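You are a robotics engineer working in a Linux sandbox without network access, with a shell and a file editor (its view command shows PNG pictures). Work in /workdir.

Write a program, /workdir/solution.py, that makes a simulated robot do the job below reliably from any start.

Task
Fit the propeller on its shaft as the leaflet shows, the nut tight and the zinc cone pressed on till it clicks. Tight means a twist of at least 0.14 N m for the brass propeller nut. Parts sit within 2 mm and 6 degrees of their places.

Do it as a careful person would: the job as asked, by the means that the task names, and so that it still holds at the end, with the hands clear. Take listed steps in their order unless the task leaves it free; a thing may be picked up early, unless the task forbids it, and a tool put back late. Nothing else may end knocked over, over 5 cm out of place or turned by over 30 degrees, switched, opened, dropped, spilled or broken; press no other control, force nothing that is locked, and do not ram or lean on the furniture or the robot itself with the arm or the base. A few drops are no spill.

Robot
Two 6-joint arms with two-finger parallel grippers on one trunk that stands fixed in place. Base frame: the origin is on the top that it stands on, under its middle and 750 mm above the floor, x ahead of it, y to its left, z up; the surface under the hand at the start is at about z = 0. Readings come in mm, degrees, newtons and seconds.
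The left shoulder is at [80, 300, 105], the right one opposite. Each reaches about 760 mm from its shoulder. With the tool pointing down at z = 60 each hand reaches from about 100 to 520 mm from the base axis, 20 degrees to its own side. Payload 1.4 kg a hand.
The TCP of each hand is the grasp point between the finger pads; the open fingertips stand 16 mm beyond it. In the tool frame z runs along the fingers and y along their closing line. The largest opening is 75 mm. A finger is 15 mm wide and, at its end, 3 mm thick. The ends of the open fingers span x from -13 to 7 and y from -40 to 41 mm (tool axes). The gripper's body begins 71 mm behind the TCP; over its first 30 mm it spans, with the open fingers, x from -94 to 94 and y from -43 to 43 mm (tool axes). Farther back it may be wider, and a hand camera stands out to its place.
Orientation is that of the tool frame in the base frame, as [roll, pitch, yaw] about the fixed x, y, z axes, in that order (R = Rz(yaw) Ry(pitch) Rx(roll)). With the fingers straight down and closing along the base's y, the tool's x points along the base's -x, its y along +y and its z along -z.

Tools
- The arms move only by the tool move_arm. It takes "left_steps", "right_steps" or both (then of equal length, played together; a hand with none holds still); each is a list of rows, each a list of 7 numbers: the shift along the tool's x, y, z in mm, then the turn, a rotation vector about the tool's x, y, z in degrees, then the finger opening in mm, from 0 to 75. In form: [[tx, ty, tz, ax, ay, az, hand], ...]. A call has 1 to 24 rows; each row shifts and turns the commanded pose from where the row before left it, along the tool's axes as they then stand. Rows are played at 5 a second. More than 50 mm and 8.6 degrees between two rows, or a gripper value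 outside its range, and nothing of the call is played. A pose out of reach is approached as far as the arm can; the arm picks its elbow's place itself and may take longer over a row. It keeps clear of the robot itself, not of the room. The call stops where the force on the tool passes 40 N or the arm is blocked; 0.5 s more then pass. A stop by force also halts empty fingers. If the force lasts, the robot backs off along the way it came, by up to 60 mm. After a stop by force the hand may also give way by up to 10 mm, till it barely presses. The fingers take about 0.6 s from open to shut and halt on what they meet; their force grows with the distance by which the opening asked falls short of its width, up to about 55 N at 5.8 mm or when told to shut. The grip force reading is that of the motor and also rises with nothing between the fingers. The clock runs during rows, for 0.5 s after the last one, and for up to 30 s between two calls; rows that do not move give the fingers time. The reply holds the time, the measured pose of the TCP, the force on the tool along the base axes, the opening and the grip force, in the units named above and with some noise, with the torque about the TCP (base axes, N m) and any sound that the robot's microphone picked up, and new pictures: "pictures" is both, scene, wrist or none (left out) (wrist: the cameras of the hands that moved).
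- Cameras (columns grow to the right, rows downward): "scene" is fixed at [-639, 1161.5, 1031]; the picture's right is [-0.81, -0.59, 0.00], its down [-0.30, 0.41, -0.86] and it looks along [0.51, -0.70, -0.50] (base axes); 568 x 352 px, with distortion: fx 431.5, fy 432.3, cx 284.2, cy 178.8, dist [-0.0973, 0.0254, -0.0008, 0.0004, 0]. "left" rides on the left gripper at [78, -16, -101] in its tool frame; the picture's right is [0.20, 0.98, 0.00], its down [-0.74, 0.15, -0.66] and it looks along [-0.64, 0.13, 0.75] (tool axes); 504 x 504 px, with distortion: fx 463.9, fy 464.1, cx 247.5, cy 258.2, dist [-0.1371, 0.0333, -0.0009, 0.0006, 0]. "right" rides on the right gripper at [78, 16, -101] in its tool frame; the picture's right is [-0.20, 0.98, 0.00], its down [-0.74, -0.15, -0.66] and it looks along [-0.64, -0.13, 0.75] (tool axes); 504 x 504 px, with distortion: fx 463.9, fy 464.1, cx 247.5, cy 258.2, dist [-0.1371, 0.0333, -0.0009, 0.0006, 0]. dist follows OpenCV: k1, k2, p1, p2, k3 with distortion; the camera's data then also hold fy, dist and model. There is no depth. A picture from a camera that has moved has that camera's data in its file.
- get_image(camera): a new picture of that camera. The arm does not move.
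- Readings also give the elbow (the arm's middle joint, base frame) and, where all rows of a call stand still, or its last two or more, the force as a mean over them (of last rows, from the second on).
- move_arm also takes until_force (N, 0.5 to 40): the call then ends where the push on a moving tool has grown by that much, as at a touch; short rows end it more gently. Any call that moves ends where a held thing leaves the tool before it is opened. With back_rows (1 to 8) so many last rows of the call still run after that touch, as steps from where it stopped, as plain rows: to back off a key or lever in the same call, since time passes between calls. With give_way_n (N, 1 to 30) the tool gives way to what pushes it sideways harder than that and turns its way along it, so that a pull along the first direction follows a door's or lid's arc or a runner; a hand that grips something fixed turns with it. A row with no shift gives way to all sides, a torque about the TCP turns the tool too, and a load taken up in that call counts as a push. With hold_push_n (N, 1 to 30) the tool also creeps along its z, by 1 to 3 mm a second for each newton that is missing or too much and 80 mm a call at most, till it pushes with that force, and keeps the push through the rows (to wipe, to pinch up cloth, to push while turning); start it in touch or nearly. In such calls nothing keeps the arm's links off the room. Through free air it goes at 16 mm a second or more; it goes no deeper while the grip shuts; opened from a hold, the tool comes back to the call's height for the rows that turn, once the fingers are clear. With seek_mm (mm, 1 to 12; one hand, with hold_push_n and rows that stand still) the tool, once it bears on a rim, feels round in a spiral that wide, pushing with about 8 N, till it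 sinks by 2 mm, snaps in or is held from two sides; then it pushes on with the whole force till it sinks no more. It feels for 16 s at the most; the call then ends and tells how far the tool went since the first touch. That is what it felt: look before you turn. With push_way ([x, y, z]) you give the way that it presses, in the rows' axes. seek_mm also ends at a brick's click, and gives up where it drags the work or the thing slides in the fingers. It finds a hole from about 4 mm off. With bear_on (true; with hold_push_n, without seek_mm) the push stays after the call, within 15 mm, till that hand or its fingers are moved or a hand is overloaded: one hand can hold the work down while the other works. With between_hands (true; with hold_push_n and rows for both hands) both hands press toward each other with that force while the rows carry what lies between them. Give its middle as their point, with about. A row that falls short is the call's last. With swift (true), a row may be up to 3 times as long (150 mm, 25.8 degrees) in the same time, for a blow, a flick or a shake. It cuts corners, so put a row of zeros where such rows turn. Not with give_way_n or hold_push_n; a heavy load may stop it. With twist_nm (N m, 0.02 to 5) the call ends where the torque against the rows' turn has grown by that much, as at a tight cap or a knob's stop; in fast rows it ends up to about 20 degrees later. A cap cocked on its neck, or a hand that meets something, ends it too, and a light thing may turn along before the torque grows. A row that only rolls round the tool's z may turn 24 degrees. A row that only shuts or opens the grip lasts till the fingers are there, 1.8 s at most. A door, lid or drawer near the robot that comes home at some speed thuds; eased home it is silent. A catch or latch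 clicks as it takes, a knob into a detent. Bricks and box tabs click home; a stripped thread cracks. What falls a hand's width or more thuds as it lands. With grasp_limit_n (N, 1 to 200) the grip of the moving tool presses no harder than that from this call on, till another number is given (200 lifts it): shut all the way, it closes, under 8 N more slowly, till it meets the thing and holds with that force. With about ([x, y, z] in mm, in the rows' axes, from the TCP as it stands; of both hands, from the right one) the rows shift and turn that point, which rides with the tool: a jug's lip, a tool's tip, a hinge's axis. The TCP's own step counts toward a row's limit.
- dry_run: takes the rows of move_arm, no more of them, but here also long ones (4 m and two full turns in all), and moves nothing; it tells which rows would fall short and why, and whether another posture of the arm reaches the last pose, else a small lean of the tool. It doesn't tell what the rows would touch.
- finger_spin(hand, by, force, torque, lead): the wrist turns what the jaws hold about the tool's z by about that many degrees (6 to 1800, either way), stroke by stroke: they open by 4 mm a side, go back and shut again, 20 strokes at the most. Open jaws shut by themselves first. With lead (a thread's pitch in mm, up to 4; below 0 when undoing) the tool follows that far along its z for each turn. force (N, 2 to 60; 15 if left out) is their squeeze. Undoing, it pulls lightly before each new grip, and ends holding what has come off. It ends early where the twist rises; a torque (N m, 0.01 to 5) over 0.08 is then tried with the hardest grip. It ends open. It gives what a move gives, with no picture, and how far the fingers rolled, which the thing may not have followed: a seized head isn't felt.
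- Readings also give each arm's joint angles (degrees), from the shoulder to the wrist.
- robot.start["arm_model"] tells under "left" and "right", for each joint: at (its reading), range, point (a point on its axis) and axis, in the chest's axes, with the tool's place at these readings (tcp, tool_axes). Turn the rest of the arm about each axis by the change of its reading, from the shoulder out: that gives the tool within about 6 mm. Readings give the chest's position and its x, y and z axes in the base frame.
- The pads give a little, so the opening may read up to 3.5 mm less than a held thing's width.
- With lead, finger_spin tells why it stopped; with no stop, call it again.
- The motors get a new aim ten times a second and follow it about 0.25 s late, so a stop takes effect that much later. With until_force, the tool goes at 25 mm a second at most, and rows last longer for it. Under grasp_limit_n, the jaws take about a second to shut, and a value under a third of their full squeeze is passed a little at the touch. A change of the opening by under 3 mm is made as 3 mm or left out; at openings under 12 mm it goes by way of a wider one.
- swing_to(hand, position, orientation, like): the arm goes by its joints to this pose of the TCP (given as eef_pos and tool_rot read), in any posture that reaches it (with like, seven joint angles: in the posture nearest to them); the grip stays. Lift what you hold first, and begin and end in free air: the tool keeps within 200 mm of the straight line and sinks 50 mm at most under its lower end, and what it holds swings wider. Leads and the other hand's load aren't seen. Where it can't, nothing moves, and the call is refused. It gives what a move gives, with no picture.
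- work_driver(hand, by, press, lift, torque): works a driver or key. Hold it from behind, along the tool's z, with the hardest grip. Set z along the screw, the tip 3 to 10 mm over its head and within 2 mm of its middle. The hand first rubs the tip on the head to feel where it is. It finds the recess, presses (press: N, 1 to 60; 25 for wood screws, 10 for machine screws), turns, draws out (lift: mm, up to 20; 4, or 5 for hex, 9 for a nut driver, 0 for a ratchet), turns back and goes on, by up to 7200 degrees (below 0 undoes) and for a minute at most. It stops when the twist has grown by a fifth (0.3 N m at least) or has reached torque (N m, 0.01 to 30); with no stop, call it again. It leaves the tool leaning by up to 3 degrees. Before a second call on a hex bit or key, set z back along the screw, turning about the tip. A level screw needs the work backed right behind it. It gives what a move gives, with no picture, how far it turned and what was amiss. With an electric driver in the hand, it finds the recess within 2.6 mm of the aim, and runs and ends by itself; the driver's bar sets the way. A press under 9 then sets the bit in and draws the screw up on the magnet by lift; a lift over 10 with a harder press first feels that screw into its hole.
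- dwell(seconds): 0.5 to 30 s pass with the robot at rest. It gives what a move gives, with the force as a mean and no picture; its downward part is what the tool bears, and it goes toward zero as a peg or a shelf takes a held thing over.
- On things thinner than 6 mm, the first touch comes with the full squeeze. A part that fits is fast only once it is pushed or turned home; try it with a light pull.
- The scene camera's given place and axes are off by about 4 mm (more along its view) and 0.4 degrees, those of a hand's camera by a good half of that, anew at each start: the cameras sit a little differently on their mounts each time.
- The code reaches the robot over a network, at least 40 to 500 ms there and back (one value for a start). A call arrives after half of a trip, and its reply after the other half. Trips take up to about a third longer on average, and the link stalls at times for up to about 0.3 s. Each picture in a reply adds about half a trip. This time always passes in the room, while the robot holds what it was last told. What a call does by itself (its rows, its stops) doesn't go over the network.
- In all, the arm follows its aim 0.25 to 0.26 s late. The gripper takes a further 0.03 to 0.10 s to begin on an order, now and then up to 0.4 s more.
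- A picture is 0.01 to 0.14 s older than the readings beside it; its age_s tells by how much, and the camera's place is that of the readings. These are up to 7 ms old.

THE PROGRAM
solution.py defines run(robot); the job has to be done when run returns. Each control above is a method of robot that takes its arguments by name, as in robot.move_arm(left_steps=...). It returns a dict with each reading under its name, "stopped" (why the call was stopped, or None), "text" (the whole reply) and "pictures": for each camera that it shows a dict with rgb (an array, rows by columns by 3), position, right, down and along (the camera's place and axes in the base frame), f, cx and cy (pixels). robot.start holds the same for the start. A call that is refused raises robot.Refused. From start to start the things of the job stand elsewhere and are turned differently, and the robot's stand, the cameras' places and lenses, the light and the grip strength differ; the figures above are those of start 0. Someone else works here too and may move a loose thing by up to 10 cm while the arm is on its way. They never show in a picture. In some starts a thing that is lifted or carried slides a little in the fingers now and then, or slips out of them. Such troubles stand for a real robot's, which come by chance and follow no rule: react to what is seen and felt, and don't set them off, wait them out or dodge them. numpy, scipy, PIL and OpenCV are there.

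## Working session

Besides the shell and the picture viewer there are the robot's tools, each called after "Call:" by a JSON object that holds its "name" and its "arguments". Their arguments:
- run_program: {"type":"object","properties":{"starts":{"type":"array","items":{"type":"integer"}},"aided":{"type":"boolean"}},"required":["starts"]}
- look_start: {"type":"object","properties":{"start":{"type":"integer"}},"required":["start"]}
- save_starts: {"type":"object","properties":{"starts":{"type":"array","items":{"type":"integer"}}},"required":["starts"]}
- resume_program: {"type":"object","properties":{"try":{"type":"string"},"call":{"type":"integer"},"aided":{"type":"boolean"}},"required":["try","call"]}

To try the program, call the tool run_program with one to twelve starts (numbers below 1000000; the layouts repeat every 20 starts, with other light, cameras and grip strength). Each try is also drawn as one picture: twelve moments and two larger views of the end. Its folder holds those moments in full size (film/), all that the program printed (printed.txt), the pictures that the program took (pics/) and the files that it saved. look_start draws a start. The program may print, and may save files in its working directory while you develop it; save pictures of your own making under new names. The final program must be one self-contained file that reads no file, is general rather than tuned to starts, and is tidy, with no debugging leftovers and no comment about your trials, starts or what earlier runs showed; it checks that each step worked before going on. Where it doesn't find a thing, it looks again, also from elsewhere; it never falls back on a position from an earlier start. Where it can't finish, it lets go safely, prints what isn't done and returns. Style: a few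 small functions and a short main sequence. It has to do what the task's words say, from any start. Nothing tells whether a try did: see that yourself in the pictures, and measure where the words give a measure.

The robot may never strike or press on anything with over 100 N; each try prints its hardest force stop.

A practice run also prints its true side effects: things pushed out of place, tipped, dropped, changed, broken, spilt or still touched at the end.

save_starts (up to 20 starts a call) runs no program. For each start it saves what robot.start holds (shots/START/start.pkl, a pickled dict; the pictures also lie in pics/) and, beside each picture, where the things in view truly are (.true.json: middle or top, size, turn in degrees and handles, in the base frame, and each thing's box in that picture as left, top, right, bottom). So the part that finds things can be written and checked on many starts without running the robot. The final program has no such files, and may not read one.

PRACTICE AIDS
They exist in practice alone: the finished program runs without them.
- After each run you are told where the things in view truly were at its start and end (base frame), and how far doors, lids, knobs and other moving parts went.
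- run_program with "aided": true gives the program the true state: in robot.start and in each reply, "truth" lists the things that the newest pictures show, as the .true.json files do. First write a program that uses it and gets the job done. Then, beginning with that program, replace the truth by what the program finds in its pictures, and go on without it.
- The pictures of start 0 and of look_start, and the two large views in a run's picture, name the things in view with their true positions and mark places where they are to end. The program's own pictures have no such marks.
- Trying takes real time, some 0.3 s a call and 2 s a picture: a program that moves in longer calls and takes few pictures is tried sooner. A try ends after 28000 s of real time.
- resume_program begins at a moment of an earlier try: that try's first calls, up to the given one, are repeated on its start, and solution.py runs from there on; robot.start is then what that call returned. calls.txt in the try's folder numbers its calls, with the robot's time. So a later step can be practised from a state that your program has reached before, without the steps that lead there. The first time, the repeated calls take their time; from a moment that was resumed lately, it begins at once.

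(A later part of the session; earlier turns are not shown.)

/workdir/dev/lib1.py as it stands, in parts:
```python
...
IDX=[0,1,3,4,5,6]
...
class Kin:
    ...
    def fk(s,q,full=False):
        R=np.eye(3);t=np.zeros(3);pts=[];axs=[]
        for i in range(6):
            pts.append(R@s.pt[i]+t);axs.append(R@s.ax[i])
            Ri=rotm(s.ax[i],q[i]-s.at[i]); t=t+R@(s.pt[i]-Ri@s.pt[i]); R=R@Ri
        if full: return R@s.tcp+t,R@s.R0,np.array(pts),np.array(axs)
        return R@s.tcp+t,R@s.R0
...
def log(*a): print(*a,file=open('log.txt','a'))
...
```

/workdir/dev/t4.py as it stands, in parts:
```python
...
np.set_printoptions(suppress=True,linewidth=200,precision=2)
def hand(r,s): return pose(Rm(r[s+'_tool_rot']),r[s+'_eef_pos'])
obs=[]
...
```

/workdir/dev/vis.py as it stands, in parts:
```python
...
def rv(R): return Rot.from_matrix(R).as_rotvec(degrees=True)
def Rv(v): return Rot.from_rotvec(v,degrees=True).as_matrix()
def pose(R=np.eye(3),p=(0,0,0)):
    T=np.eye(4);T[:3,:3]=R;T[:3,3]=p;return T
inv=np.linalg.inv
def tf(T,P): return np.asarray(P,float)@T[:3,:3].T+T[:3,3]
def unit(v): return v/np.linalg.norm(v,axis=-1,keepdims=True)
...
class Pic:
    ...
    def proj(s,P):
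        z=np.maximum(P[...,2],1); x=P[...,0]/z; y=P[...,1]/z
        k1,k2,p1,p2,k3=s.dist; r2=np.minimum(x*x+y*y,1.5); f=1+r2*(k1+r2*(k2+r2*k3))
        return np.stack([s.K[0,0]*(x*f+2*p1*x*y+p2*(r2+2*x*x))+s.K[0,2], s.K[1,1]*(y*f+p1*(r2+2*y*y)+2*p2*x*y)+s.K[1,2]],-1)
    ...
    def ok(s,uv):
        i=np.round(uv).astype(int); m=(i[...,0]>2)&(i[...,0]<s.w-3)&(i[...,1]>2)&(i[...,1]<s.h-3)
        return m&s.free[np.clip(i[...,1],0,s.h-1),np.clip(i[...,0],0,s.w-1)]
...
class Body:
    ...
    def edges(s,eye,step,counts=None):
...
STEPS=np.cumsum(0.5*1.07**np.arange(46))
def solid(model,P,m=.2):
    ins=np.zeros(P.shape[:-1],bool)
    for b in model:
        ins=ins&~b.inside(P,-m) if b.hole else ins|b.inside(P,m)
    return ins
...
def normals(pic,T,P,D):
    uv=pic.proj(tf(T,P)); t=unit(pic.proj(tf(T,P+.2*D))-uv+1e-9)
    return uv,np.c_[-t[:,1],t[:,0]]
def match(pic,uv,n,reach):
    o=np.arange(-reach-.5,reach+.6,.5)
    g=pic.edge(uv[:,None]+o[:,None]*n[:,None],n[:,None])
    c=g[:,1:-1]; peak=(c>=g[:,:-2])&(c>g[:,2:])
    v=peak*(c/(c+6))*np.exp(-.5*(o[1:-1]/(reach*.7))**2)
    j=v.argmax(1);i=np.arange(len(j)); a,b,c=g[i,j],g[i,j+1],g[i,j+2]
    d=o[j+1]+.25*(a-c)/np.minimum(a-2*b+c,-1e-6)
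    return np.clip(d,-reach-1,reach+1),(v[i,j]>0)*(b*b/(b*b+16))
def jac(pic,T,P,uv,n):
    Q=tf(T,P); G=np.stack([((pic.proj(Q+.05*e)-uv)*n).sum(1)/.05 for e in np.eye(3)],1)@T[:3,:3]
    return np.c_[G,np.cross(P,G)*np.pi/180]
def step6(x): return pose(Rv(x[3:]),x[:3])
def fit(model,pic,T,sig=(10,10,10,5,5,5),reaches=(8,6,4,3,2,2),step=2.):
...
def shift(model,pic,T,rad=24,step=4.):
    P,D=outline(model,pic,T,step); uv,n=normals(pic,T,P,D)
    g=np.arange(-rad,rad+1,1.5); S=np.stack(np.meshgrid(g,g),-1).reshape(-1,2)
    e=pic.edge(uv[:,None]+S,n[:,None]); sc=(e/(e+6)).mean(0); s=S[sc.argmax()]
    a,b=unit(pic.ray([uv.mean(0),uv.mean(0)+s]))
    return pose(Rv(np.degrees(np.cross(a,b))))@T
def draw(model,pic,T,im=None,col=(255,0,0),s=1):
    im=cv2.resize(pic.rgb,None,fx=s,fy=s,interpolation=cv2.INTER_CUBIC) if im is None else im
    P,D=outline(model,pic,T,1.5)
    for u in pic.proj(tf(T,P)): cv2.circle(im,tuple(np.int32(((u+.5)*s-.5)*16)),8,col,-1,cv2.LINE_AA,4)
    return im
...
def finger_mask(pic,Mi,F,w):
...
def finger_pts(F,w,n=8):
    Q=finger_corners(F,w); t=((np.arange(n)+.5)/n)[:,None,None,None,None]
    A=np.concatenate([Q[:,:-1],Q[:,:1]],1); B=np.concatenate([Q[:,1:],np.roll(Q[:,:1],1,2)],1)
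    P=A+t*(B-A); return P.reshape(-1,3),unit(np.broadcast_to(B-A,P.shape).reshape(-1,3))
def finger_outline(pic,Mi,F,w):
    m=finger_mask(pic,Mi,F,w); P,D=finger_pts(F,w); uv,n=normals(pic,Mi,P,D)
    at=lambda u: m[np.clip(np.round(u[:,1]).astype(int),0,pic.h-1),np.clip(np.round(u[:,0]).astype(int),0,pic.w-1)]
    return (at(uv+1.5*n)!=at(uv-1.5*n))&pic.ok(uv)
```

View /workdir/pics/m.png

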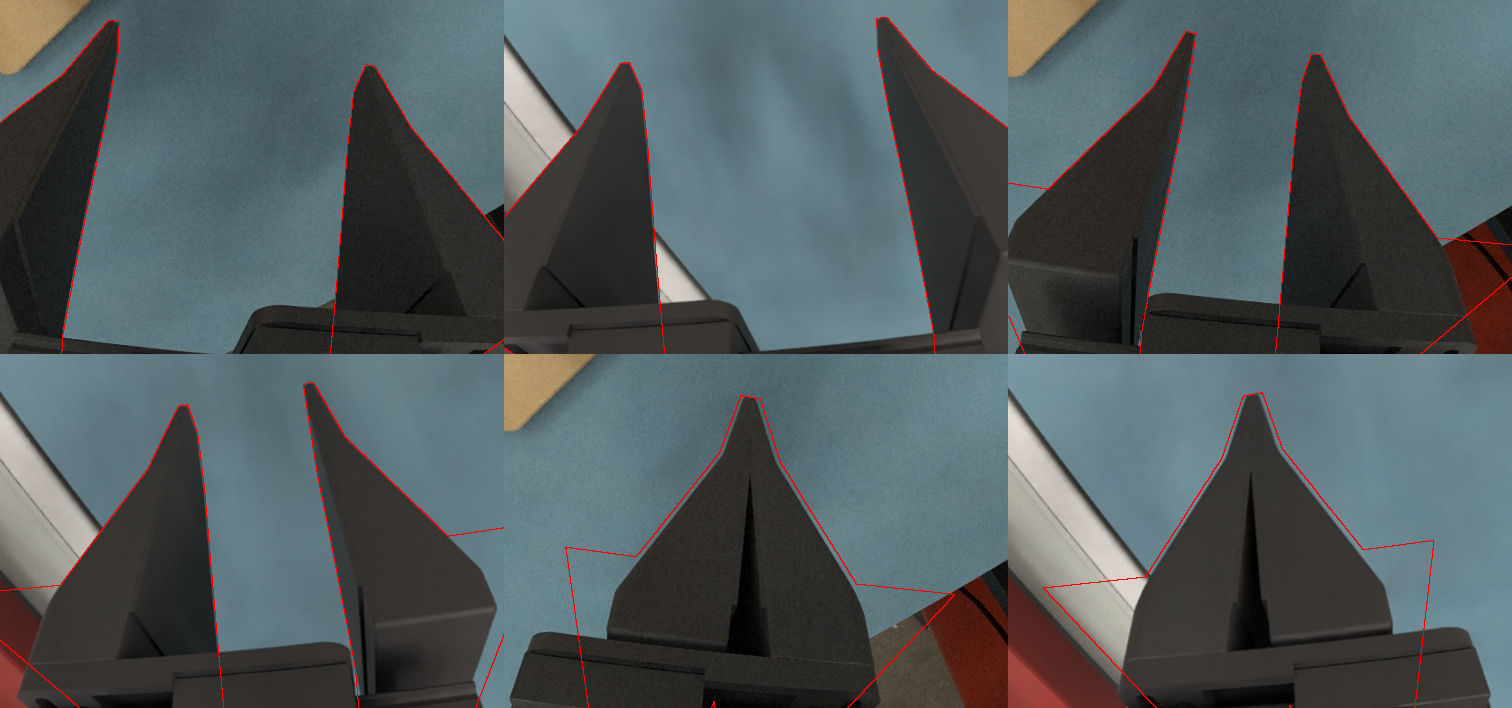

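```bash
cd /workdir; cat >> dev/vis.py <<'EOF'
FINGER=np.array([[16,-4.9,6,0,2.76],[2.6,-17,6,0,5.16],[-10.9,-29.5,6,.86,7.57],[-19.5,-37.2,6,1.38,11],[-47,-62,6,3.1,22.6],[-60,-72,6,3.5,24]],float)
NOM={'left':pose(Rv([-34.35,-27.96,74.7]),[78,-16,-100]),'right':pose(Rv([-29.53,-36.25,96.82]),[78,16,-100])}
def Rm(rpy): return Rot.from_euler('xyz', rpy, degrees=True).as_matrix()
def hand(r,s): return pose(Rm(r[s+'_tool_rot']),r[s+'_eef_pos'])
def mount(pic,side,w=75):
    M=inv(NOM[side]); T0=M; W=np.diag(1/np.array([2,2,2,.1,.1,.1])**2)
    for reach in (16,12,8,5,3,2,2):
        k=finger_outline(pic,M,FINGER,w); P,D=finger_pts(FINGER,w); k&=P[:,2]>-30; P=P[k]
        uv,n=normals(pic,M,P,D[k]); d,wt=match(pic,uv,n,reach); J=jac(pic,M,P,uv,n)
        E=inv(M)@T0; x0=np.r_[E[:3,3],rv(E[:3,:3])]; x=np.zeros(6)
        for sc in (1,.5,.25):
            ww=4*wt/(1+((d-J@x)/(reach*sc))**2)**2; x=np.linalg.solve(J.T@(J*ww[:,None])+W,J.T@(ww*d)+W@x0)
        M=M@step6(x)
    return inv(M)
def masked(c,M,w):
    pic=Pic(c); m=finger_mask(pic,inv(M),FINGER,w); m[430:]=1
    pic.free=cv2.dilate(m,np.ones((7,7)))==0
    return pic
def alledges(model,eye,step):
    E=[b.edges(eye,step) for b in model]; return np.vstack([e[0] for e in E]),np.vstack([e[1] for e in E])
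def refine(make,g,free,pics,Ts,reaches=(4,3,3,2,2,1.5,1.5),step=2.,verbose=True):
    g=dict(g); Ts=list(Ts); nf=len(free)
    for reach in reaches:
        Hg=np.eye(nf)*1.; bg=np.zeros(nf); model=make(g); keep=[]; ds=[]
        for pic,T in zip(pics,Ts):
            eye=inv(T)[:3,3]; P,D=alledges(model,eye,step)
            k=pic.ok(pic.proj(tf(T,P))); k[k]=~solid(model,P[k][:,None]+unit(eye-P[k])[:,None]*STEPS[:,None]).any(1)
            uv,n=normals(pic,T,P[k],D[k]); d,w=match(pic,uv,n,reach); J=jac(pic,T,P[k],uv,n)
            G=np.zeros((len(d),nf))
            for j,name in enumerate(free):
                for e in (1e-3,-1e-3):
                    P2,_=alledges(make({**g,name:g[name]+e}),eye,step)
                    if P2.shape==P.shape: G[:,j]=((pic.proj(tf(T,P2[k]))-uv)*n).sum(1)/e; break
            w=w/(1+(d/(reach/2))**2)**2; ds.append(d)
            A=J.T@(J*w[:,None])+np.eye(6)*.01; B=J.T@(G*w[:,None]); b=J.T@(w*d); Ai=inv(A)
            Hg+=G.T@(G*w[:,None])-B.T@Ai@B; bg+=G.T@(w*d)-B.T@Ai@b; keep.append((Ai,B,b))
        x=np.linalg.solve(Hg,bg)
        for name,v in zip(free,x): g[name]+=v
        Ts=[T@step6(Ai@(b-B@x)) for T,(Ai,B,b) in zip(Ts,keep)]
    if verbose: print(round(np.median(np.abs(np.concatenate(ds))),2),{k:round(float(v),2) for k,v in g.items()})
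    return g,Ts
EOF
cat > dev/t5.py <<'EOF'
import sys,pickle,glob;sys.path.insert(0,'dev')
from vis import *
np.set_printoptions(suppress=True,linewidth=200,precision=2)
def STAND(g):
    B=[]
    for a in (1,-1):
        for b in (1,-1): B.append(Body([(g['h'],g['rw']),(g['zw'],g['rw'])],at=(a*g['bx'],b*g['by'])))
    return [Body([(g['z0'],g['px']),(g['h'],g['px'])],4,aspect=g['py']/g['px'],lines=False),
      Body([(g['h'],g['r0']),(g['z1'],g['r0']),(g['z2'],g['r2']),(g['z3'],g['r3'])]),
      Body([(g['z3'],g['rc']),(g['z4'],g['rc'])]),Body([(g['z4'],g['rs']),(g['z5'],g['rs']),(g['z6'],g['rt']),(g['z7'],g['rt']),(160,g['r8'])])]+B
g=dict(z0=0,px=80,py=70,h=10,r0=40,z1=14,z2=20,r2=33,z3=46,r3=29,rc=12,z4=48,rs=8,z5=124,z6=127,rt=6,z7=158,r8=5,bx=64,by=54,rw=9,zw=11.5)
data=[]
for st,S,yaw in ((0,(287,51),-179),(5,(211,52),-69),(10,(211,-61),7)):
    r0=pickle.load(open(f'shots/{st}/start.pkl','rb')); M={s:mount(Pic(r0['pictures'][s]),s) for s in NOM}
    for r in pickle.load(open(f'runs/005_start{st}/log.pkl','rb'))[:36]:
        (s,c),=r['pictures'].items(); pic=masked(c,M[s],75); W=pose(Rv([0,0,yaw]),[*S,0])
        T=inv(hand(r,s)@M[s])@W; m=STAND(g); best=(None,0)
        for dz in (-10,0,10):
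            T1=shift(m,pic,pose(p=[0,0,dz])@T,36); T1,sc,H=fit(m,pic,T1,reaches=(12,10,8,6,4,3,2))
            if sc>best[1]: best=(T1,sc)
        data.append(dict(st=st,side=s,r=r,pic=pic,T=best[0],sc=best[1],W=W,M=M[s],r0=r0))
print(np.array([d['sc'] for d in data]))
good=[d for d in data if d['sc']>.42][::2]
g,Ts=refine(STAND,g,[k for k in g if k not in('px','z0')],[d['pic'] for d in good],[d['T'] for d in good],reaches=(5,4,4,3,3,2,2,1.5,1.5))
m=STAND(g)
for d in data:
    best=(None,0)
    for T in (d['T'],shift(m,d['pic'],d['T'],30)):
        T,sc,H=fit(m,d['pic'],T,reaches=(12,8,6,4,3,2,1.5))
        if sc>best[1]: best=(T,sc)
    d['T'],d['sc']=best
print(np.array([d['sc'] for d in data]))
ims=[draw(m,d['pic'],d['T']) for d in data[3::18]]
cv2.imwrite('pics/m.png',np.vstack([np.hstack(ims[:3]),np.hstack(ims[3:])])[...,::-1])
for d in data: del d['pic']; d['r']={k:v for k,v in d['r'].items() if k!='pictures'}; d['r0']={k:v for k,v in d['r0'].items() if k!='pictures'}
pickle.dump(data,open('dev/standfits.pkl','wb'))
EOF
time python3 dev/t5.py
```

```text
[0.5  0.54 0.38 0.43 0.38 0.52 0.43 0.43 0.51 0.53 0.48 0.42 0.41 0.48 0.51 0.48 0.37 0.47 0.37 0.45 0.46 0.52 0.51 0.56 0.51 0.33 0.57 0.49 0.45 0.55 0.48 0.42 0.39 0.51 0.38 0.5  0.51 0.54 0.41
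 0.45 0.53 0.42 0.4  0.47 0.5  0.46 0.47 0.37 0.47 0.46 0.54 0.4  0.49 0.45 0.44 0.5  0.55 0.57 0.56 0.42 0.6  0.52 0.48 0.54 0.53 0.44 0.42 0.51 0.43 0.54 0.54 0.49 0.5  0.53 0.39 0.46 0.51 0.49
 0.49 0.44 0.43 0.45 0.48 0.48 0.37 0.45 0.49 0.48 0.51 0.46 0.39 0.4  0.45 0.43 0.5  0.55 0.5  0.31 0.56 0.48 0.37 0.51 0.42 0.42 0.39 0.5  0.38 0.46]
0.24 {'z0': 0.0, 'px': 80.0, 'py': 69.85, 'h': 12.26, 'r0': 40.63, 'z1': 18.14, 'z2': 22.11, 'r2': 33.28, 'z3': 46.42, 'r3': 29.72, 'rc': 12.19, 'z4': 47.81, 'rs': 7.98, 'z5': 124.08, 'z6': 127.28, 'rt': 5.88, 'z7': 158.3, 'r8': 4.98, 'bx': 63.18, 'by': 52.98, 'rw': 8.74, 'zw': 13.13}
[0.63 0.62 0.62 0.42 0.45 0.65 0.57 0.65 0.66 0.63 0.62 0.6  0.63 0.64 0.66 0.65 0.44 0.66 0.41 0.64 0.46 0.67 0.7  0.68 0.69 0.54 0.72 0.68 0.64 0.67 0.69 0.41 0.65 0.64 0.47 0.69 0.67 0.72 0.49
 0.64 0.68 0.64 0.45 0.69 0.66 0.61 0.63 0.43 0.64 0.7  0.68 0.6  0.67 0.62 0.66 0.66 0.67 0.75 0.67 0.65 0.72 0.67 0.7  0.71 0.68 0.68 0.65 0.7  0.65 0.7  0.66 0.69 0.65 0.66 0.63 0.48 0.44 0.7
 0.69 0.62 0.64 0.64 0.66 0.48 0.57 0.68 0.66 0.54 0.65 0.64 0.59 0.56 0.64 0.42 0.65 0.68 0.66 0.59 0.71 0.68 0.62 0.67 0.63 0.58 0.62 0.65 0.55 0.64]
real	2m30.195s
user	2m31.746s
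sys	0m7.348s
```

View /workdir/pics/m.png

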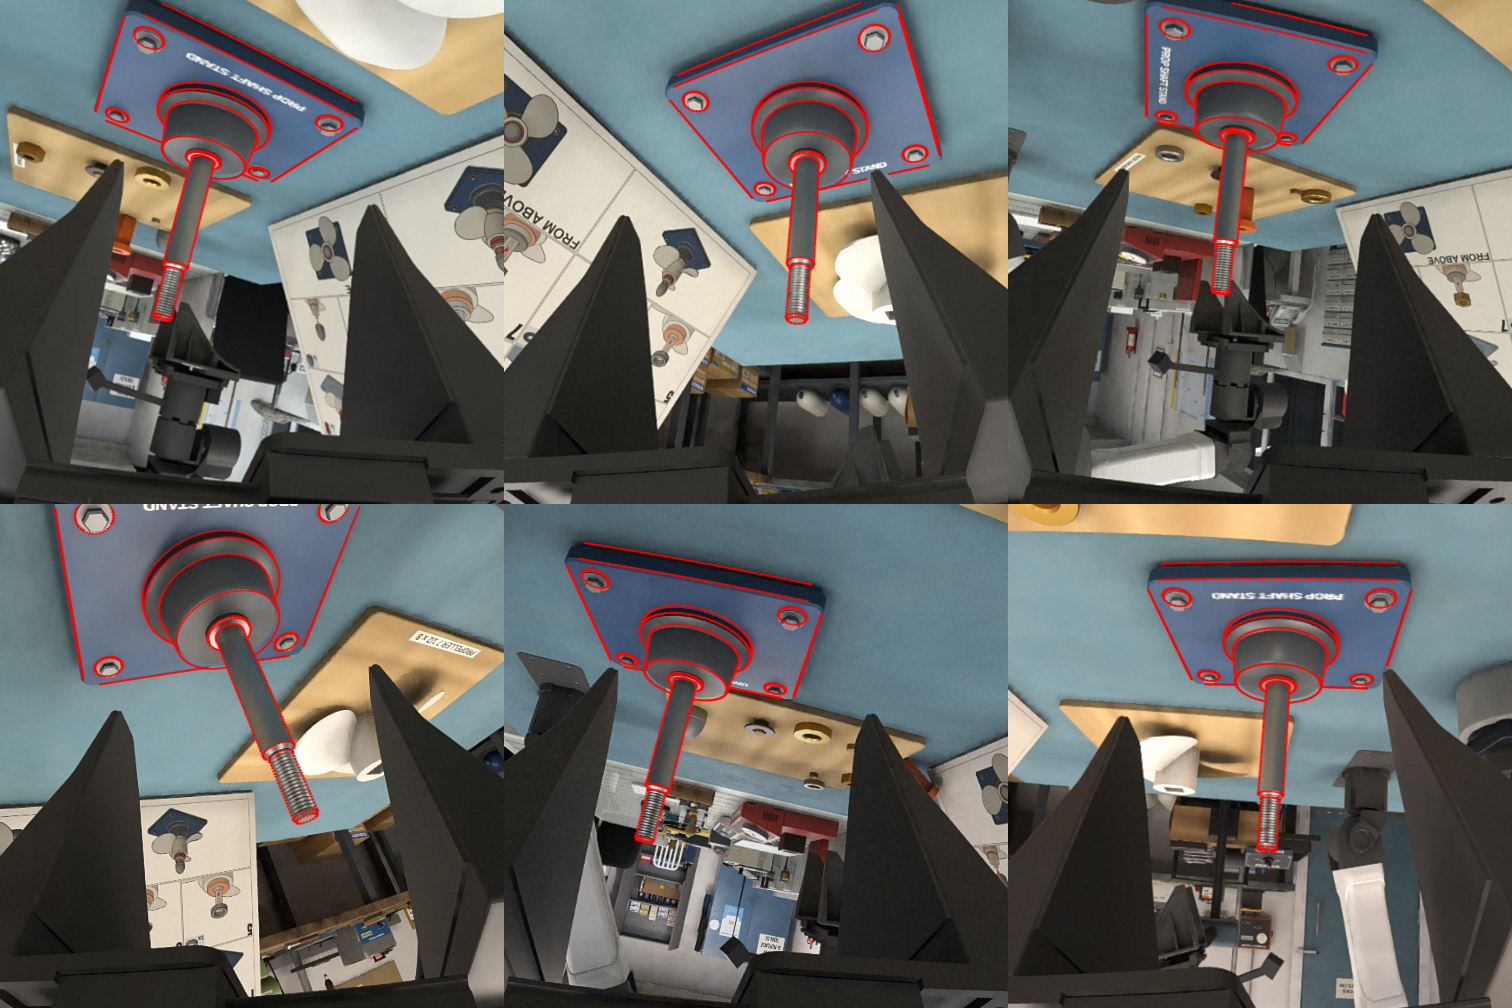

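```bash
cd /workdir; cat > dev/t6.py <<'EOF'
import sys,pickle,glob;sys.path.insert(0,'dev')
from vis import *
from lib1 import Kin,IDX
from scipy.optimize import least_squares
np.set_printoptions(suppress=True,linewidth=200,precision=2)
data=pickle.load(open('dev/standfits.pkl','rb'))
for st in (0,5,10):
  for s in ('left','right'):
    D=[d for d in data if d['st']==st and d['side']==s and d['sc']>.58]
    K=Kin(D[0]['r0'],s)
    Hs=[hand(d['r'],s) for d in D]; Ht=[d['W']@inv(d['T'])@inv(d['M']) for d in D]; Q=[np.array(d['r'][s+'_joint angles'])[IDX] for d in D]
    E=np.array([np.r_[t[:3,3]-h[:3,3],rv(t[:3,:3]@h[:3,:3].T)] for h,t in zip(Hs,Ht)])
    Et=np.array([rv(h[:3,:3].T@t[:3,:3]) for h,t in zip(Hs,Ht)])
    print(st,s,len(D),'mean',E.mean(0),'std',E.std(0),'tool rot',Et.mean(0),Et.std(0))
    if st==0 and s=='right':
        for e,et,q in zip(E,Et,Q): print('   ',e,et,q)
    def res(x,mode):
        out=[]
        for h,t,q in zip(Hs,Ht,Q):
            p0,R0,pts,axs=K.fk(q,True); dq=x[:6].copy()
            if mode>=1:
                tau=np.cross(p0-pts,[0,0,-1])*axs; dq+=tau.sum(1)/300*x[15:21]
            p1,R1=K.fk(q+dq); P=pose(R1,p1)@inv(pose(R0,p0))@h
            if mode>=2: P=P@step6(x[9:15])
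            P=pose(Rv([0,0,x[8]]),[x[6],x[7],0])@P if False else P
            W=D[0]['W']; t2=W@pose(Rv([0,0,x[8]]),[x[6],x[7],0])@inv(W)@t
            out.append(np.r_[t2[:3,3]-P[:3,3],3*rv(t2[:3,:3]@P[:3,:3].T)])
        return np.r_[np.ravel(out),x[:6]*.03,x[6:9]*1.,x[9:]*.05]
    for mode in (0,1,2):
        o=least_squares(res,np.zeros(21),args=(mode,)); r=o.fun[:6*len(D)].reshape(-1,6)/[1,1,1,3,3,3]
        print('   mode',mode,'rms',r.std(0),'dq',o.x[:6],'tool',o.x[9:15],'sag',o.x[15:21])
EOF
python3 dev/t6.py
```

```text
0 left 14 mean [-1.34 10.3  -3.81  2.4   1.01 -2.31] std [1.21 1.07 2.49 0.85 0.49 0.19] tool rot [-0.08  1.77  2.71] [1.47 0.38 0.56]
   mode 0 rms [1.15 1.33 1.39 0.22 0.07 0.18] dq [-0.91  0.5   0.02  1.79 -0.65 -2.68] tool [0. 0. 0. 0. 0. 0.] sag [0. 0. 0. 0. 0. 0.]
   mode 1 rms [0.99 1.09 1.   0.27 0.13 0.18] dq [-0.9  -0.31 -1.63  1.88 -0.61 -2.62] tool [ 0.  0. -0. -0. -0. -0.] sag [ 0.    1.2   1.53 -0.42  0.89 -1.42]
   mode 2 rms [0.76 0.54 0.67 0.18 0.12 0.17] dq [-1.2   0.48 -1.01  1.82 -0.92 -0.21] tool [ 2.47  1.38 -1.69 -0.25 -0.29  2.47] sag [ 0.    0.4   0.9  -0.07  0.13  0.88]
0 right 13 mean [-3.29  1.16  0.79 -0.85 -3.    1.91] std [3.01 1.53 1.78 0.2  0.23 0.26] tool rot [ 1.62 -0.38 -2.93] [0.67 1.32 0.18]
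    [-2.26 -0.67 -0.95 -0.7  -3.42  1.63] [ 2.14 -0.67 -3.13] [ 52.2  -0.7 107.9  46.3  77.   -5.2]
    [-3.14  0.14  2.98 -0.87 -2.69  2.01] [ 2.05 -0.29 -2.78] [ 53.4  -3.   93.5  69.6  91.1 -19.6]
    [ 0.65  1.03  3.99 -0.94 -2.91  2.07] [ 1.17  2.01 -2.86] [ 39.7  14.3  72.3  82.5  74.2 -82.3]
    [-5.14  0.76 -0.36 -1.03 -3.31  1.68] [ 1.48 -1.64 -3.16] [ 56.8  -4.  103.9  50.1  87.6  26.2]
    [-1.42  1.86  0.12 -0.6  -2.73  1.98] [ 2.3  -0.01 -2.54] [ 58.7  16.6  79.2  72.6  85.3 -17.3]
    [-1.45  1.59  3.61 -0.71 -2.96  2.2 ] [ 1.94  1.07 -3.03] [ 49.2  11.5  72.9  80.6  79.6 -51.7]
    [-2.67  0.97  0.62 -0.63 -3.07  1.83] [ 2.22 -0.2  -2.87] [ 57.1   2.7  89.4  67.4  81.6 -14.2]
    [-8.56  1.46 -1.08 -1.16 -3.31  1.44] [ 0.78 -1.97 -3.15] [ 76.2 -15.1 118.   41.5 108.5  49.1]
    [-7.03  2.27  0.4  -1.24 -3.    1.78] [ 1.09 -2.18 -2.79] [ 65.    1.   98.   57.1 105.6  40.8]
    [-2.74  3.08  0.42 -0.61 -2.69  2.4 ] [ 2.27  0.22 -2.86] [ 61.2  16.2  84.4  68.2  90.3 -25.5]
    [ 0.7  -1.63 -0.41 -0.74 -3.08  1.74] [ 2.    0.44 -2.98] [ 42.8   8.2  99.6  52.7  69.  -33.7]
    [-8.57  4.4  -1.54 -0.92 -2.9   2.26] [ 0.   -2.56 -2.79] [ 71.2   9.8  87.   69.9 103.9  72.9]
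    [-1.21 -0.2   2.49 -0.94 -2.98  1.86] [ 1.67  0.88 -3.11] [ 46.5  -5.8 103.   57.9  76.7 -48.7]
   mode 0 rms [2.43 1.24 1.59 0.14 0.17 0.21] dq [ 1.51 -0.08  0.11 -0.91  2.06 -2.81] tool [0. 0. 0. 0. 0. 0.] sag [0. 0. 0. 0. 0. 0.]
   mode 1 rms [2.06 1.14 1.35 0.2  0.24 0.19] dq [ 1.56 -1.05 -2.05 -0.71  2.09 -2.61] tool [0. 0. 0. 0. 0. 0.] sag [-0.    1.05  1.96 -0.8   3.51  1.88]
   mode 2 rms [0.8  0.37 1.27 0.12 0.16 0.18] dq [ 1.69 -0.31  0.2  -1.29  2.1  -4.11] tool [ 3.44  0.61 -4.15 -0.01 -0.16  1.36] sag [0.   0.37 0.24 0.19 1.92 6.45]
5 left 15 mean [-7.   -3.02  4.63 -1.33 -2.68  0.55] std [4.43 5.04 1.98 0.84 0.46 0.44] tool rot [-1.34 -2.01  0.17] [1.52 1.4  0.51]
   mode 0 rms [2.21 1.47 1.25 0.55 0.38 0.34] dq [ 2.74  0.42 -0.65 -2.4   2.02  0.77] tool [0. 0. 0. 0. 0. 0.] sag [0. 0. 0. 0. 0. 0.]
   mode 1 rms [2.23 1.26 0.74 0.53 0.27 0.25] dq [ 3.02 -2.99 -1.31 -1.97  2.22  1.4 ] tool [-0.  0.  0.  0.  0.  0.] sag [ 0.    4.97  0.83 -0.35  4.06  0.86]
   mode 2 rms [1.73 0.89 0.76 0.3  0.21 0.3 ] dq [ 2.82 -2.96  2.71 -3.57  1.93  0.72] tool [ 2.95 -0.29 -9.96 -0.3  -0.19 -0.38] sag [-0.    4.47 -1.36  0.49  1.29  4.44]
5 right 18 mean [-2.12 -6.94 -0.99 -0.84  0.3  -1.16] std [1.65 1.35 1.32 0.11 0.25 0.16] tool rot [0.35 0.62 1.1 ] [0.55 0.27 0.35]
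   mode 0 rms [2.   0.71 1.4  0.1  0.06 0.16] dq [-0.17  0.78 -0.68  0.76  0.29  0.62] tool [0. 0. 0. 0. 0. 0.] sag [0. 0. 0. 0. 0. 0.]
   mode 1 rms [1.64 0.62 0.94 0.18 0.18 0.14] dq [-0.14 -0.07 -3.07  1.03  0.27  0.72] tool [ 0. -0. -0. -0.  0. -0.] sag [-0.    0.84  2.41 -1.31  3.44 -1.44]
   mode 2 rms [0.81 0.4  0.93 0.1  0.11 0.14] dq [-0.1  -0.52 -0.7   0.61  0.22  0.21] tool [ 3.49  0.18 -2.51  0.11 -0.05  0.46] sag [-0.    0.87  0.64  0.36  1.81  2.1 ]
10 left 13 mean [ 0.06  7.05 -2.49  1.66 -1.05  0.87] std [1.14 1.92 1.72 0.28 0.46 0.16] tool rot [-1.35  0.9  -0.28] [0.74 1.25 0.34]
   mode 0 rms [1.91 1.38 1.52 0.09 0.1  0.14] dq [ 0.32  0.57 -0.2   0.83  1.81  0.31] tool [0. 0. 0. 0. 0. 0.] sag [0. 0. 0. 0. 0. 0.]
   mode 1 rms [1.7  0.97 0.94 0.2  0.22 0.18] dq [ 0.31 -0.65 -1.8   1.02  1.76  0.28] tool [ 0.  0. -0. -0. -0. -0.] sag [ 0.    1.31  1.54 -0.59  3.13 -3.52]
   mode 2 rms [0.94 0.54 0.89 0.16 0.11 0.14] dq [ 0.24 -0.55 -0.52  0.71  1.67 -4.69] tool [ 3.09 -4.19 -2.28 -0.09 -0.07 -4.85] sag [ 0.    1.15  0.49  0.36  1.18 -0.09]
10 right 14 mean [  2.89 -12.84  -5.66  -2.68   1.08   2.07] std [1.37 1.92 2.6  1.05 0.77 0.14] tool rot [-0.43  1.97 -2.12] [2.03 0.78 1.  ]
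   mode 0 rms [1.19 0.7  1.6  0.14 0.14 0.16] dq [-2.02  0.89  0.21  2.   -0.67 -2.82] tool [0. 0. 0. 0. 0. 0.] sag [0. 0. 0. 0. 0. 0.]
   mode 1 rms [1.09 0.71 1.04 0.15 0.16 0.14] dq [-1.99  0.53 -2.54  2.35 -0.65 -2.74] tool [-0.  0. -0. -0.  0. -0.] sag [ 0.    0.72  2.68 -2.03  0.97  2.02]
   mode 2 rms [0.6  0.48 1.03 0.17 0.09 0.14] dq [-1.8   0.64 -2.51  2.86 -0.62 -1.3 ] tool [ 2.46 -1.96  1.54  0.03 -0.18 -1.36] sag [ 0.    0.58  2.08 -1.17  1.28  3.02]
```

```bash
cd /workdir; cat > dev/t7.py <<'EOF'
import sys,pickle,glob;sys.path.insert(0,'dev')
from vis import *
L=pickle.load(open('runs/007_start15/log.pkl','rb'))[6:]
r0=pickle.load(open(f'shots/15/start.pkl','rb')); M={s:mount(Pic(r0['pictures'][s]),s) for s in NOM}
names=['thrust']*3+['spacer']*3+['lock']*3+['nut']*3+['cone']*3+['sleeve']*4+['white']*3
T0={t['name']:t for r in L for t in r['truth']}
ims=[]
for r,nm in zip(L,names):
    (s,c),=r['pictures'].items(); pic=Pic(c); t=[v for k,v in T0.items() if nm in k][0]
    u=pic.proj(tf(inv(hand(r,s)@M[s]),t['centre'])); h=200 if nm=='white' else 100 if nm=='sleeve' else 75
    ims.append(cv2.resize(cv2.getRectSubPix(pic.rgb,(2*h,2*h),tuple(map(float,u))),(260,260),interpolation=cv2.INTER_CUBIC)[::-1,::-1])
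ims+=[0*ims[0]]*2
cv2.imwrite('pics/m.png',np.vstack([np.hstack(ims[k:k+6]) for k in range(0,24,6)])[...,::-1])
EOF
python3 dev/t7.py
```

```text
(no output)
```

View /workdir/pics/m.png

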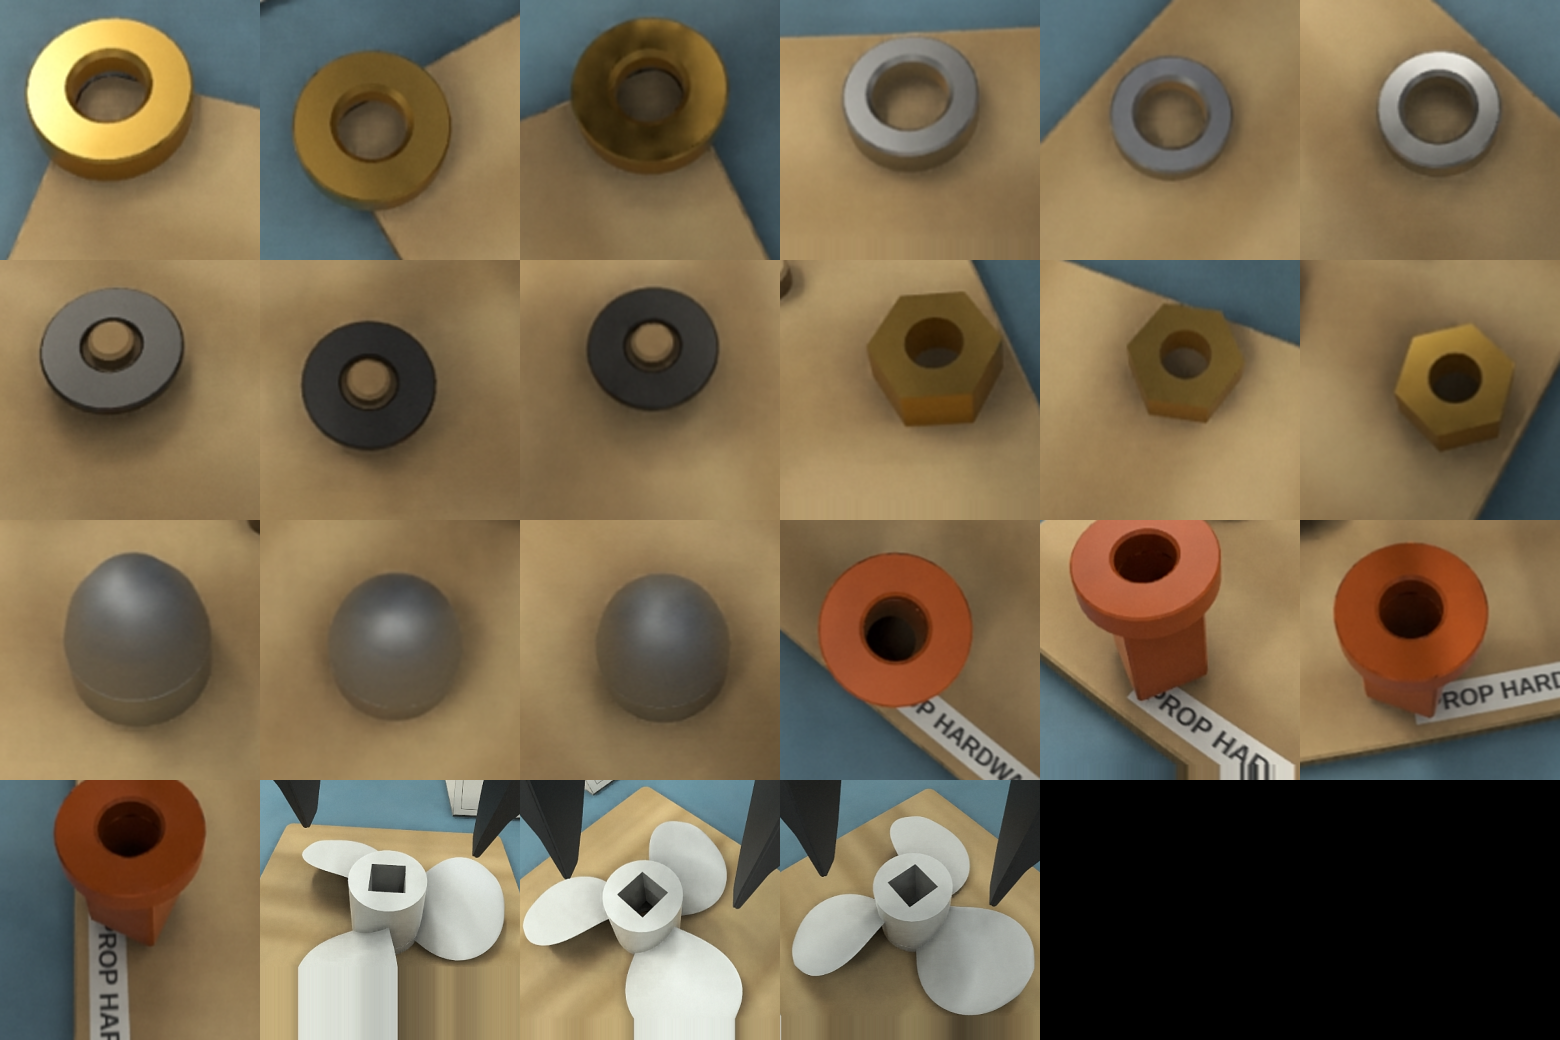

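```bash
cd /workdir; cat > dev/t8.py <<'EOF'
import sys,pickle,glob;sys.path.insert(0,'dev')
from vis import *
np.set_printoptions(suppress=True,linewidth=200,precision=2)
L=pickle.load(open('runs/007_start15/log.pkl','rb'))[6:]
r0=pickle.load(open(f'shots/15/start.pkl','rb')); M={s:mount(Pic(r0['pictures'][s]),s) for s in NOM}
names=['thrust']*3+['spacer']*3+['lock']*3+['nut']*3+['cone']*3+['sleeve']*4+['white']*3
T0={t['name']:t for r in L for t in r['truth']}
def ring(g): return [Body([(0,g['R']),(g['h'],g['R'])]),Body([(0,g['rc']),(g['c'],g['r']),(g['h']-g['c'],g['r']),(g['h'],g['rc'])],hole=True)]
def nut(g): return [Body([(0,g['R']),(g['h'],g['R'])],6),Body([(0,g['r']),(g['h'],g['r'])],hole=True)]
def cone(g): return [Body([(0,16),(g['z0'],16),(16,g['r1']),(21,g['r2']),(25,g['r3']),(28.5,g['r4']),(31,g['r5']),(32,g['r6'])])]
def sleeve(g): return [Body([(0,g['a']),(g['z'],g['a'])],4),Body([(g['z'],20),(53,20)]),Body([(0,g['r']),(52,g['r']),(53,g['rc'])],hole=True)]
def prop(g): return [Body([(10,g['R0']),(56,g['R'])]),Body([(0,g['a']),(56,g['a'])],4,hole=True)]
S={'thrust':(ring,dict(R=19,h=9,r=8.7,rc=10,c=1.2),['h','r','rc','c']),'spacer':(ring,dict(R=15,h=8,r=8.7,rc=9.7,c=1),['h','r','rc','c']),
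'lock':(ring,dict(R=16,h=2.5,r=6.6,rc=7.5,c=.8),['h','r','rc']),'nut':(nut,dict(R=12.5,h=12,r=6.2),['h','r']),
'cone':(cone,dict(z0=10,r1=15,r2=13,r3=10.5,r4=7,r5=3.5,r6=.5),['r1','r2','r3','r4','r5']),'sleeve':(sleeve,dict(a=12.5,z=45,r=8.6,rc=9.6),['a','z','r','rc']),'white':(prop,dict(R0=28,R=28,a=13),['a','R0'])}
ims=[]
for nm,(mk,g,free) in S.items():
    t=[v for k,v in T0.items() if nm in k][0]; pics=[];Ts=[]
    for r,n in zip(L,names):
        if n!=nm: continue
        (s,c),=r['pictures'].items(); pic=masked(c,M[s],75); best=(None,-1)
        for dy in ((0,30) if nm=='nut' else (0,)):
            T=inv(hand(r,s)@M[s])@pose(Rv([0,0,t['yaw']+dy]),[*t['centre'][:2],t['foot_top_z'][0]]); m=mk(g)
            T=shift(m,pic,T,36,2.); T,sc,H=fit(m,pic,T,sig=(10,10,10,2,2,5),reaches=(8,6,4,3,2,2),step=1.5)
            if sc>best[1]: best=(T,sc,dy)
        pics.append(pic);Ts.append(best[0])
    print(nm,best[1:],end=' '); g,Ts=refine(mk,g,free,pics,Ts,reaches=(5,4,3,3,2,2,1.5),step=1.)
    for pic,T,r in zip(pics,Ts,[r for r,n in zip(L,names) if n==nm]):
        s=list(r['pictures'])[0]; W=hand(r,s)@M[s]@T; print('    ',W[:3,3],rv(W[:3,:3]))
        u=pic.proj(tf(T,[0,0,t['size'][2]/2])); h=130 if nm=='white' else 100 if nm=='sleeve' else 65
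        im=draw(mk(g),pic,T,s=2,col=(0,255,0))
        ims.append(cv2.resize(cv2.getRectSubPix(im,(4*h,4*h),tuple(map(float,2*u))),(260,260),interpolation=cv2.INTER_AREA)[::-1,::-1])
ims+=[0*ims[0]]*2
cv2.imwrite('pics/m.png',np.vstack([np.hstack(ims[k:k+6]) for k in range(0,24,6)])[...,::-1])
EOF
python3 dev/t8.py
```

```text
thrust (0.623503308572881, 0) 0.25 {'R': 19.0, 'h': 9.56, 'r': 8.71, 'rc': 10.17, 'c': 2.02}
     [ 395.21 -106.16    7.01] [   3.31   -2.15 -116.23]
     [ 390.21 -111.4     4.35] [   1.3    -0.98 -116.61]
     [ 390.2  -104.64    7.38] [   1.83   -3.03 -116.9 ]
spacer (0.5936735784872172, 0) 0.23 {'R': 15.0, 'h': 9.69, 'r': 9.19, 'rc': 10.04, 'c': 2.03}
     [ 385.03 -238.88    1.29] [ -4.93  -1.15 130.86]
     [ 378.06 -245.29   -3.96] [ -4.64  -0.8  131.07]
     [ 380.12 -235.37    1.04] [ -6.16  -0.29 130.68]
lock (0.6902773079643802, 0) 0.22 {'R': 16.0, 'h': 1.41, 'r': 6.17, 'rc': 7.28, 'c': 0.8}
     [ 239.94 -147.92   22.47] [  0.62  -1.7  -89.57]
     [ 238.55 -151.06   16.55] [  2.02  -2.27 -89.49]
     [ 237.93 -145.49   19.99] [  2.96  -1.84 -90.15]
nut (0.7042949487118898, 30) 0.11 {'R': 12.5, 'h': 11.8, 'r': 6.21}
     [ 300.81 -334.46   12.55] [ -0.89  -3.78 -76.74]
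     [ 296.44 -335.55    8.6 ] [ -2.32  -3.3  -76.41]
     [ 300.08 -332.68   11.83] [ -0.72  -3.89 -75.89]
cone (0.7006229353842987, 0) 0.14 {'z0': 10.0, 'r1': 15.03, 'r2': 13.39, 'r3': 10.64, 'r4': 7.0, 'r5': 3.5, 'r6': 0.5}
     [ 302.35 -261.86   12.02] [-4.5  -2.06 81.67]
     [ 298.49 -265.43    6.59] [-2.83  0.16 81.89]
     [ 301.11 -259.73   10.29] [-3.07 -1.24 81.67]
sleeve (0.5912874477418447, 0) 0.29 {'a': 11.55, 'z': 45.0, 'r': 8.46, 'rc': 9.52}
     [ 157.88 -177.82    5.14] [-0.67 -3.18 61.33]
     [ 163.21 -173.82   10.95] [-0.78 -2.28 59.17]
     [ 158.8  -179.54    7.81] [-0.51 -1.47 61.79]
     [ 158.96 -170.95    9.77] [ 0.68 -4.16 62.56]
white (0.5659405161569915, 0) 0.12 {'R0': 28.09, 'R': 28.0, 'a': 12.57}
     [280.59 267.58   2.08] [ -1.51  -1.07 -91.8 ]
     [274.   264.9   -0.08] [ -2.43  -0.61 -91.16]
     [276.   269.52   2.05] [ -2.66  -1.62 -90.64]
```

View /workdir/pics/m.png

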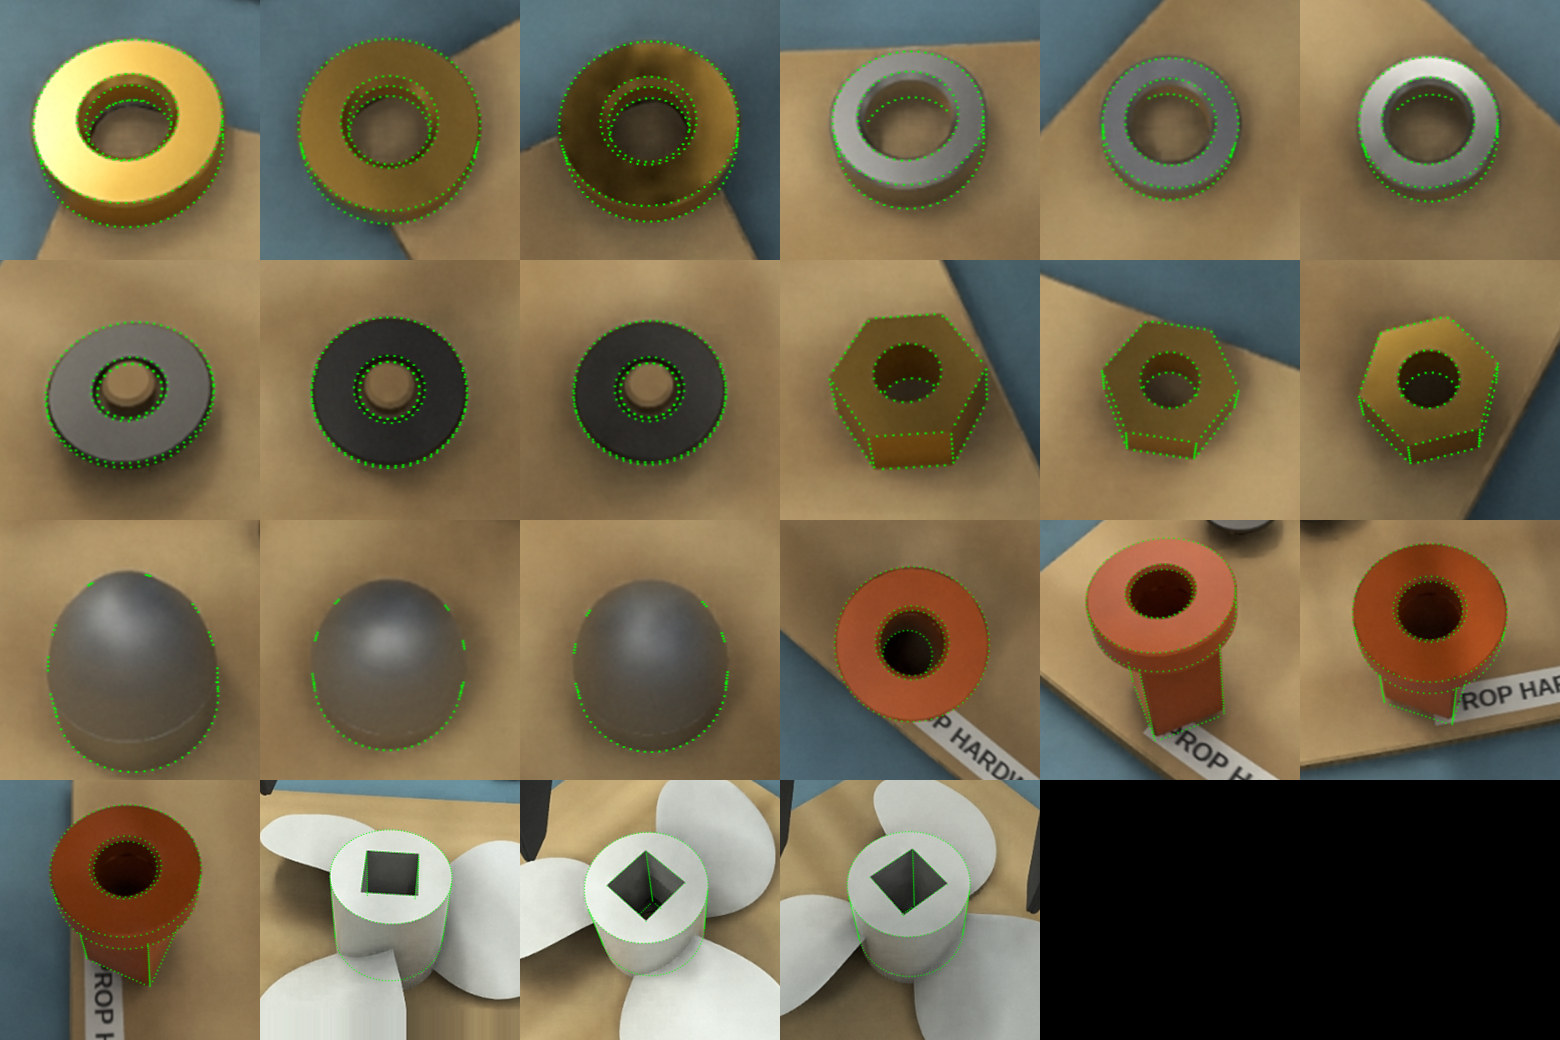

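```bash
cd /workdir; cat > dev/t9.py <<'EOF'
import sys,pickle,glob;sys.path.insert(0,'dev')
from vis import *
from lib1 import Kin,IDX
from scipy.optimize import least_squares
np.set_printoptions(suppress=True,linewidth=200,precision=2)
data=pickle.load(open('dev/standfits.pkl','rb'))
G=[]
for st in (0,5,10):
  for s in ('left','right'):
    D=[d for d in data if d['st']==st and d['side']==s and d['sc']>.615]
    K=Kin(D[0]['r0'],s); g=[]
    for d in D:
        q=np.array(d['r'][s+'_joint angles'])[IDX]; p0,R0,pts,axs=K.fk(q,True)
        com=p0+R0@[-40,0,-120]
        ms=[((pts[1]+pts[2])/2,1.2,1),((pts[2]+pts[3])/2,1.0,2),(pts[3],.45,3),(pts[4],.4,4),(com,.9,5)]
        tau=np.array([sum(m*9.81e-3*np.cross(c-pts[j],[0,0,-1])@axs[j] for c,m,k in ms if k>=j) for j in range(6)])
        g.append((hand(d['r'],s),d,q,tau,pose(R0,p0)))
    G.append((K,g,st))
def res(x,use):
    out=[]; sh=x[:30]*use
    for i,(K,g,st) in enumerate(G):
        o=x[30+6*i:36+6*i]; so=x[66+3*(i//2):69+3*(i//2)]
        for h,d,q,tau,F0 in g:
            p1,R1=K.fk(q+o+tau*sh[:6]+np.tanh(tau/.05)*sh[6:12]); P=pose(R1,p1)@inv(F0)@h@step6(sh[12:18])
            T=d['T'].copy(); T[:3,3]*=1+sh[18]/100
            t=d['W']@pose(Rv([0,0,so[2]]),[so[0],so[1],0])@inv(T)@inv(d['M'])
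            out.append(np.r_[t[:3,3]-P[:3,3],4*rv(t[:3,:3]@P[:3,:3].T)])
    return np.r_[np.ravel(out),x[:66]*.1,x[66:]*2]
def U(*r): u=np.zeros(30); u[list(r)]=1; return u
for name,use in [('none',U()),('scale',U(18)),('tool',U(12,14)),('sag',U(1,2,3,4,5)),('sag+tool',U(1,2,3,4,5,12,14)),('sag+scale',U(1,2,3,4,5,18)),('all',U(1,2,3,4,5,10,11,12,13,14,15,16,18))]:
    o=least_squares(res,np.zeros(75),args=(use,),max_nfev=5); r=o.fun[:-75].reshape(-1,6)/[1,1,1,4,4,4]
    print(name,'rms',r.std(0),'sag',o.x[:6],'play',o.x[10:12],'tool',o.x[12:18],'scale',o.x[18].round(2))
print(o.x[30:66].reshape(6,6))
EOF
time python3 dev/t9.py
```

```text
none rms [2.59 1.82 1.51 0.28 0.24 0.22] sag [0. 0. 0. 0. 0. 0.] play [0. 0.] tool [0. 0. 0. 0. 0. 0.] scale 0.0
scale rms [1.21 0.91 1.17 0.29 0.23 0.23] sag [0. 0. 0. 0. 0. 0.] play [0. 0.] tool [0. 0. 0. 0. 0. 0.] scale -2.05
tool rms [1.3  0.96 1.27 0.29 0.23 0.22] sag [0. 0. 0. 0. 0. 0.] play [0. 0.] tool [ 2.72  0.   -4.9  -0.    0.    0.  ] scale -0.0
sag rms [2.08 1.38 1.29 0.34 0.32 0.2 ] sag [0.   0.14 0.44 0.43 3.7  0.37] play [-0.  0.] tool [ 0.  0.  0.  0. -0. -0.] scale 0.0
sag+tool rms [1.32 0.97 1.12 0.27 0.21 0.22] sag [ 0.    0.11  0.45 -0.05  0.52  1.18] play [ 0. -0.] tool [ 2.87  0.   -3.69 -0.    0.   -0.  ] scale -0.0
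sag+scale rms [1.24 0.9  1.11 0.26 0.2  0.22] sag [ 0.    0.08  0.54 -0.22  0.42  2.96] play [ 0. -0.] tool [ 0.  0.  0. -0. -0. -0.] scale -1.9
all rms [1.19 0.84 1.1  0.25 0.2  0.21] sag [ 0.    0.09  0.52 -0.09  1.28  0.04] play [0.06 0.68] tool [ 0.56 -0.43  0.35 -0.04 -0.25  0.  ] scale -1.57
[[-1.25  0.49 -2.75  1.37 -0.6  -2.41]
 [ 1.84 -0.65 -2.48 -1.25  2.27 -2.32]
 [ 2.4  -0.7  -2.71 -2.16  2.22  1.41]
 [-0.58 -0.44 -2.56  0.4   0.47  1.16]
 [ 0.41 -0.01 -2.69  0.5   1.67 -0.05]
 [-1.86  0.65 -2.35  1.7  -0.7  -3.22]]
real	0m37.221s
user	0m40.119s
sys	0m0.078s
```

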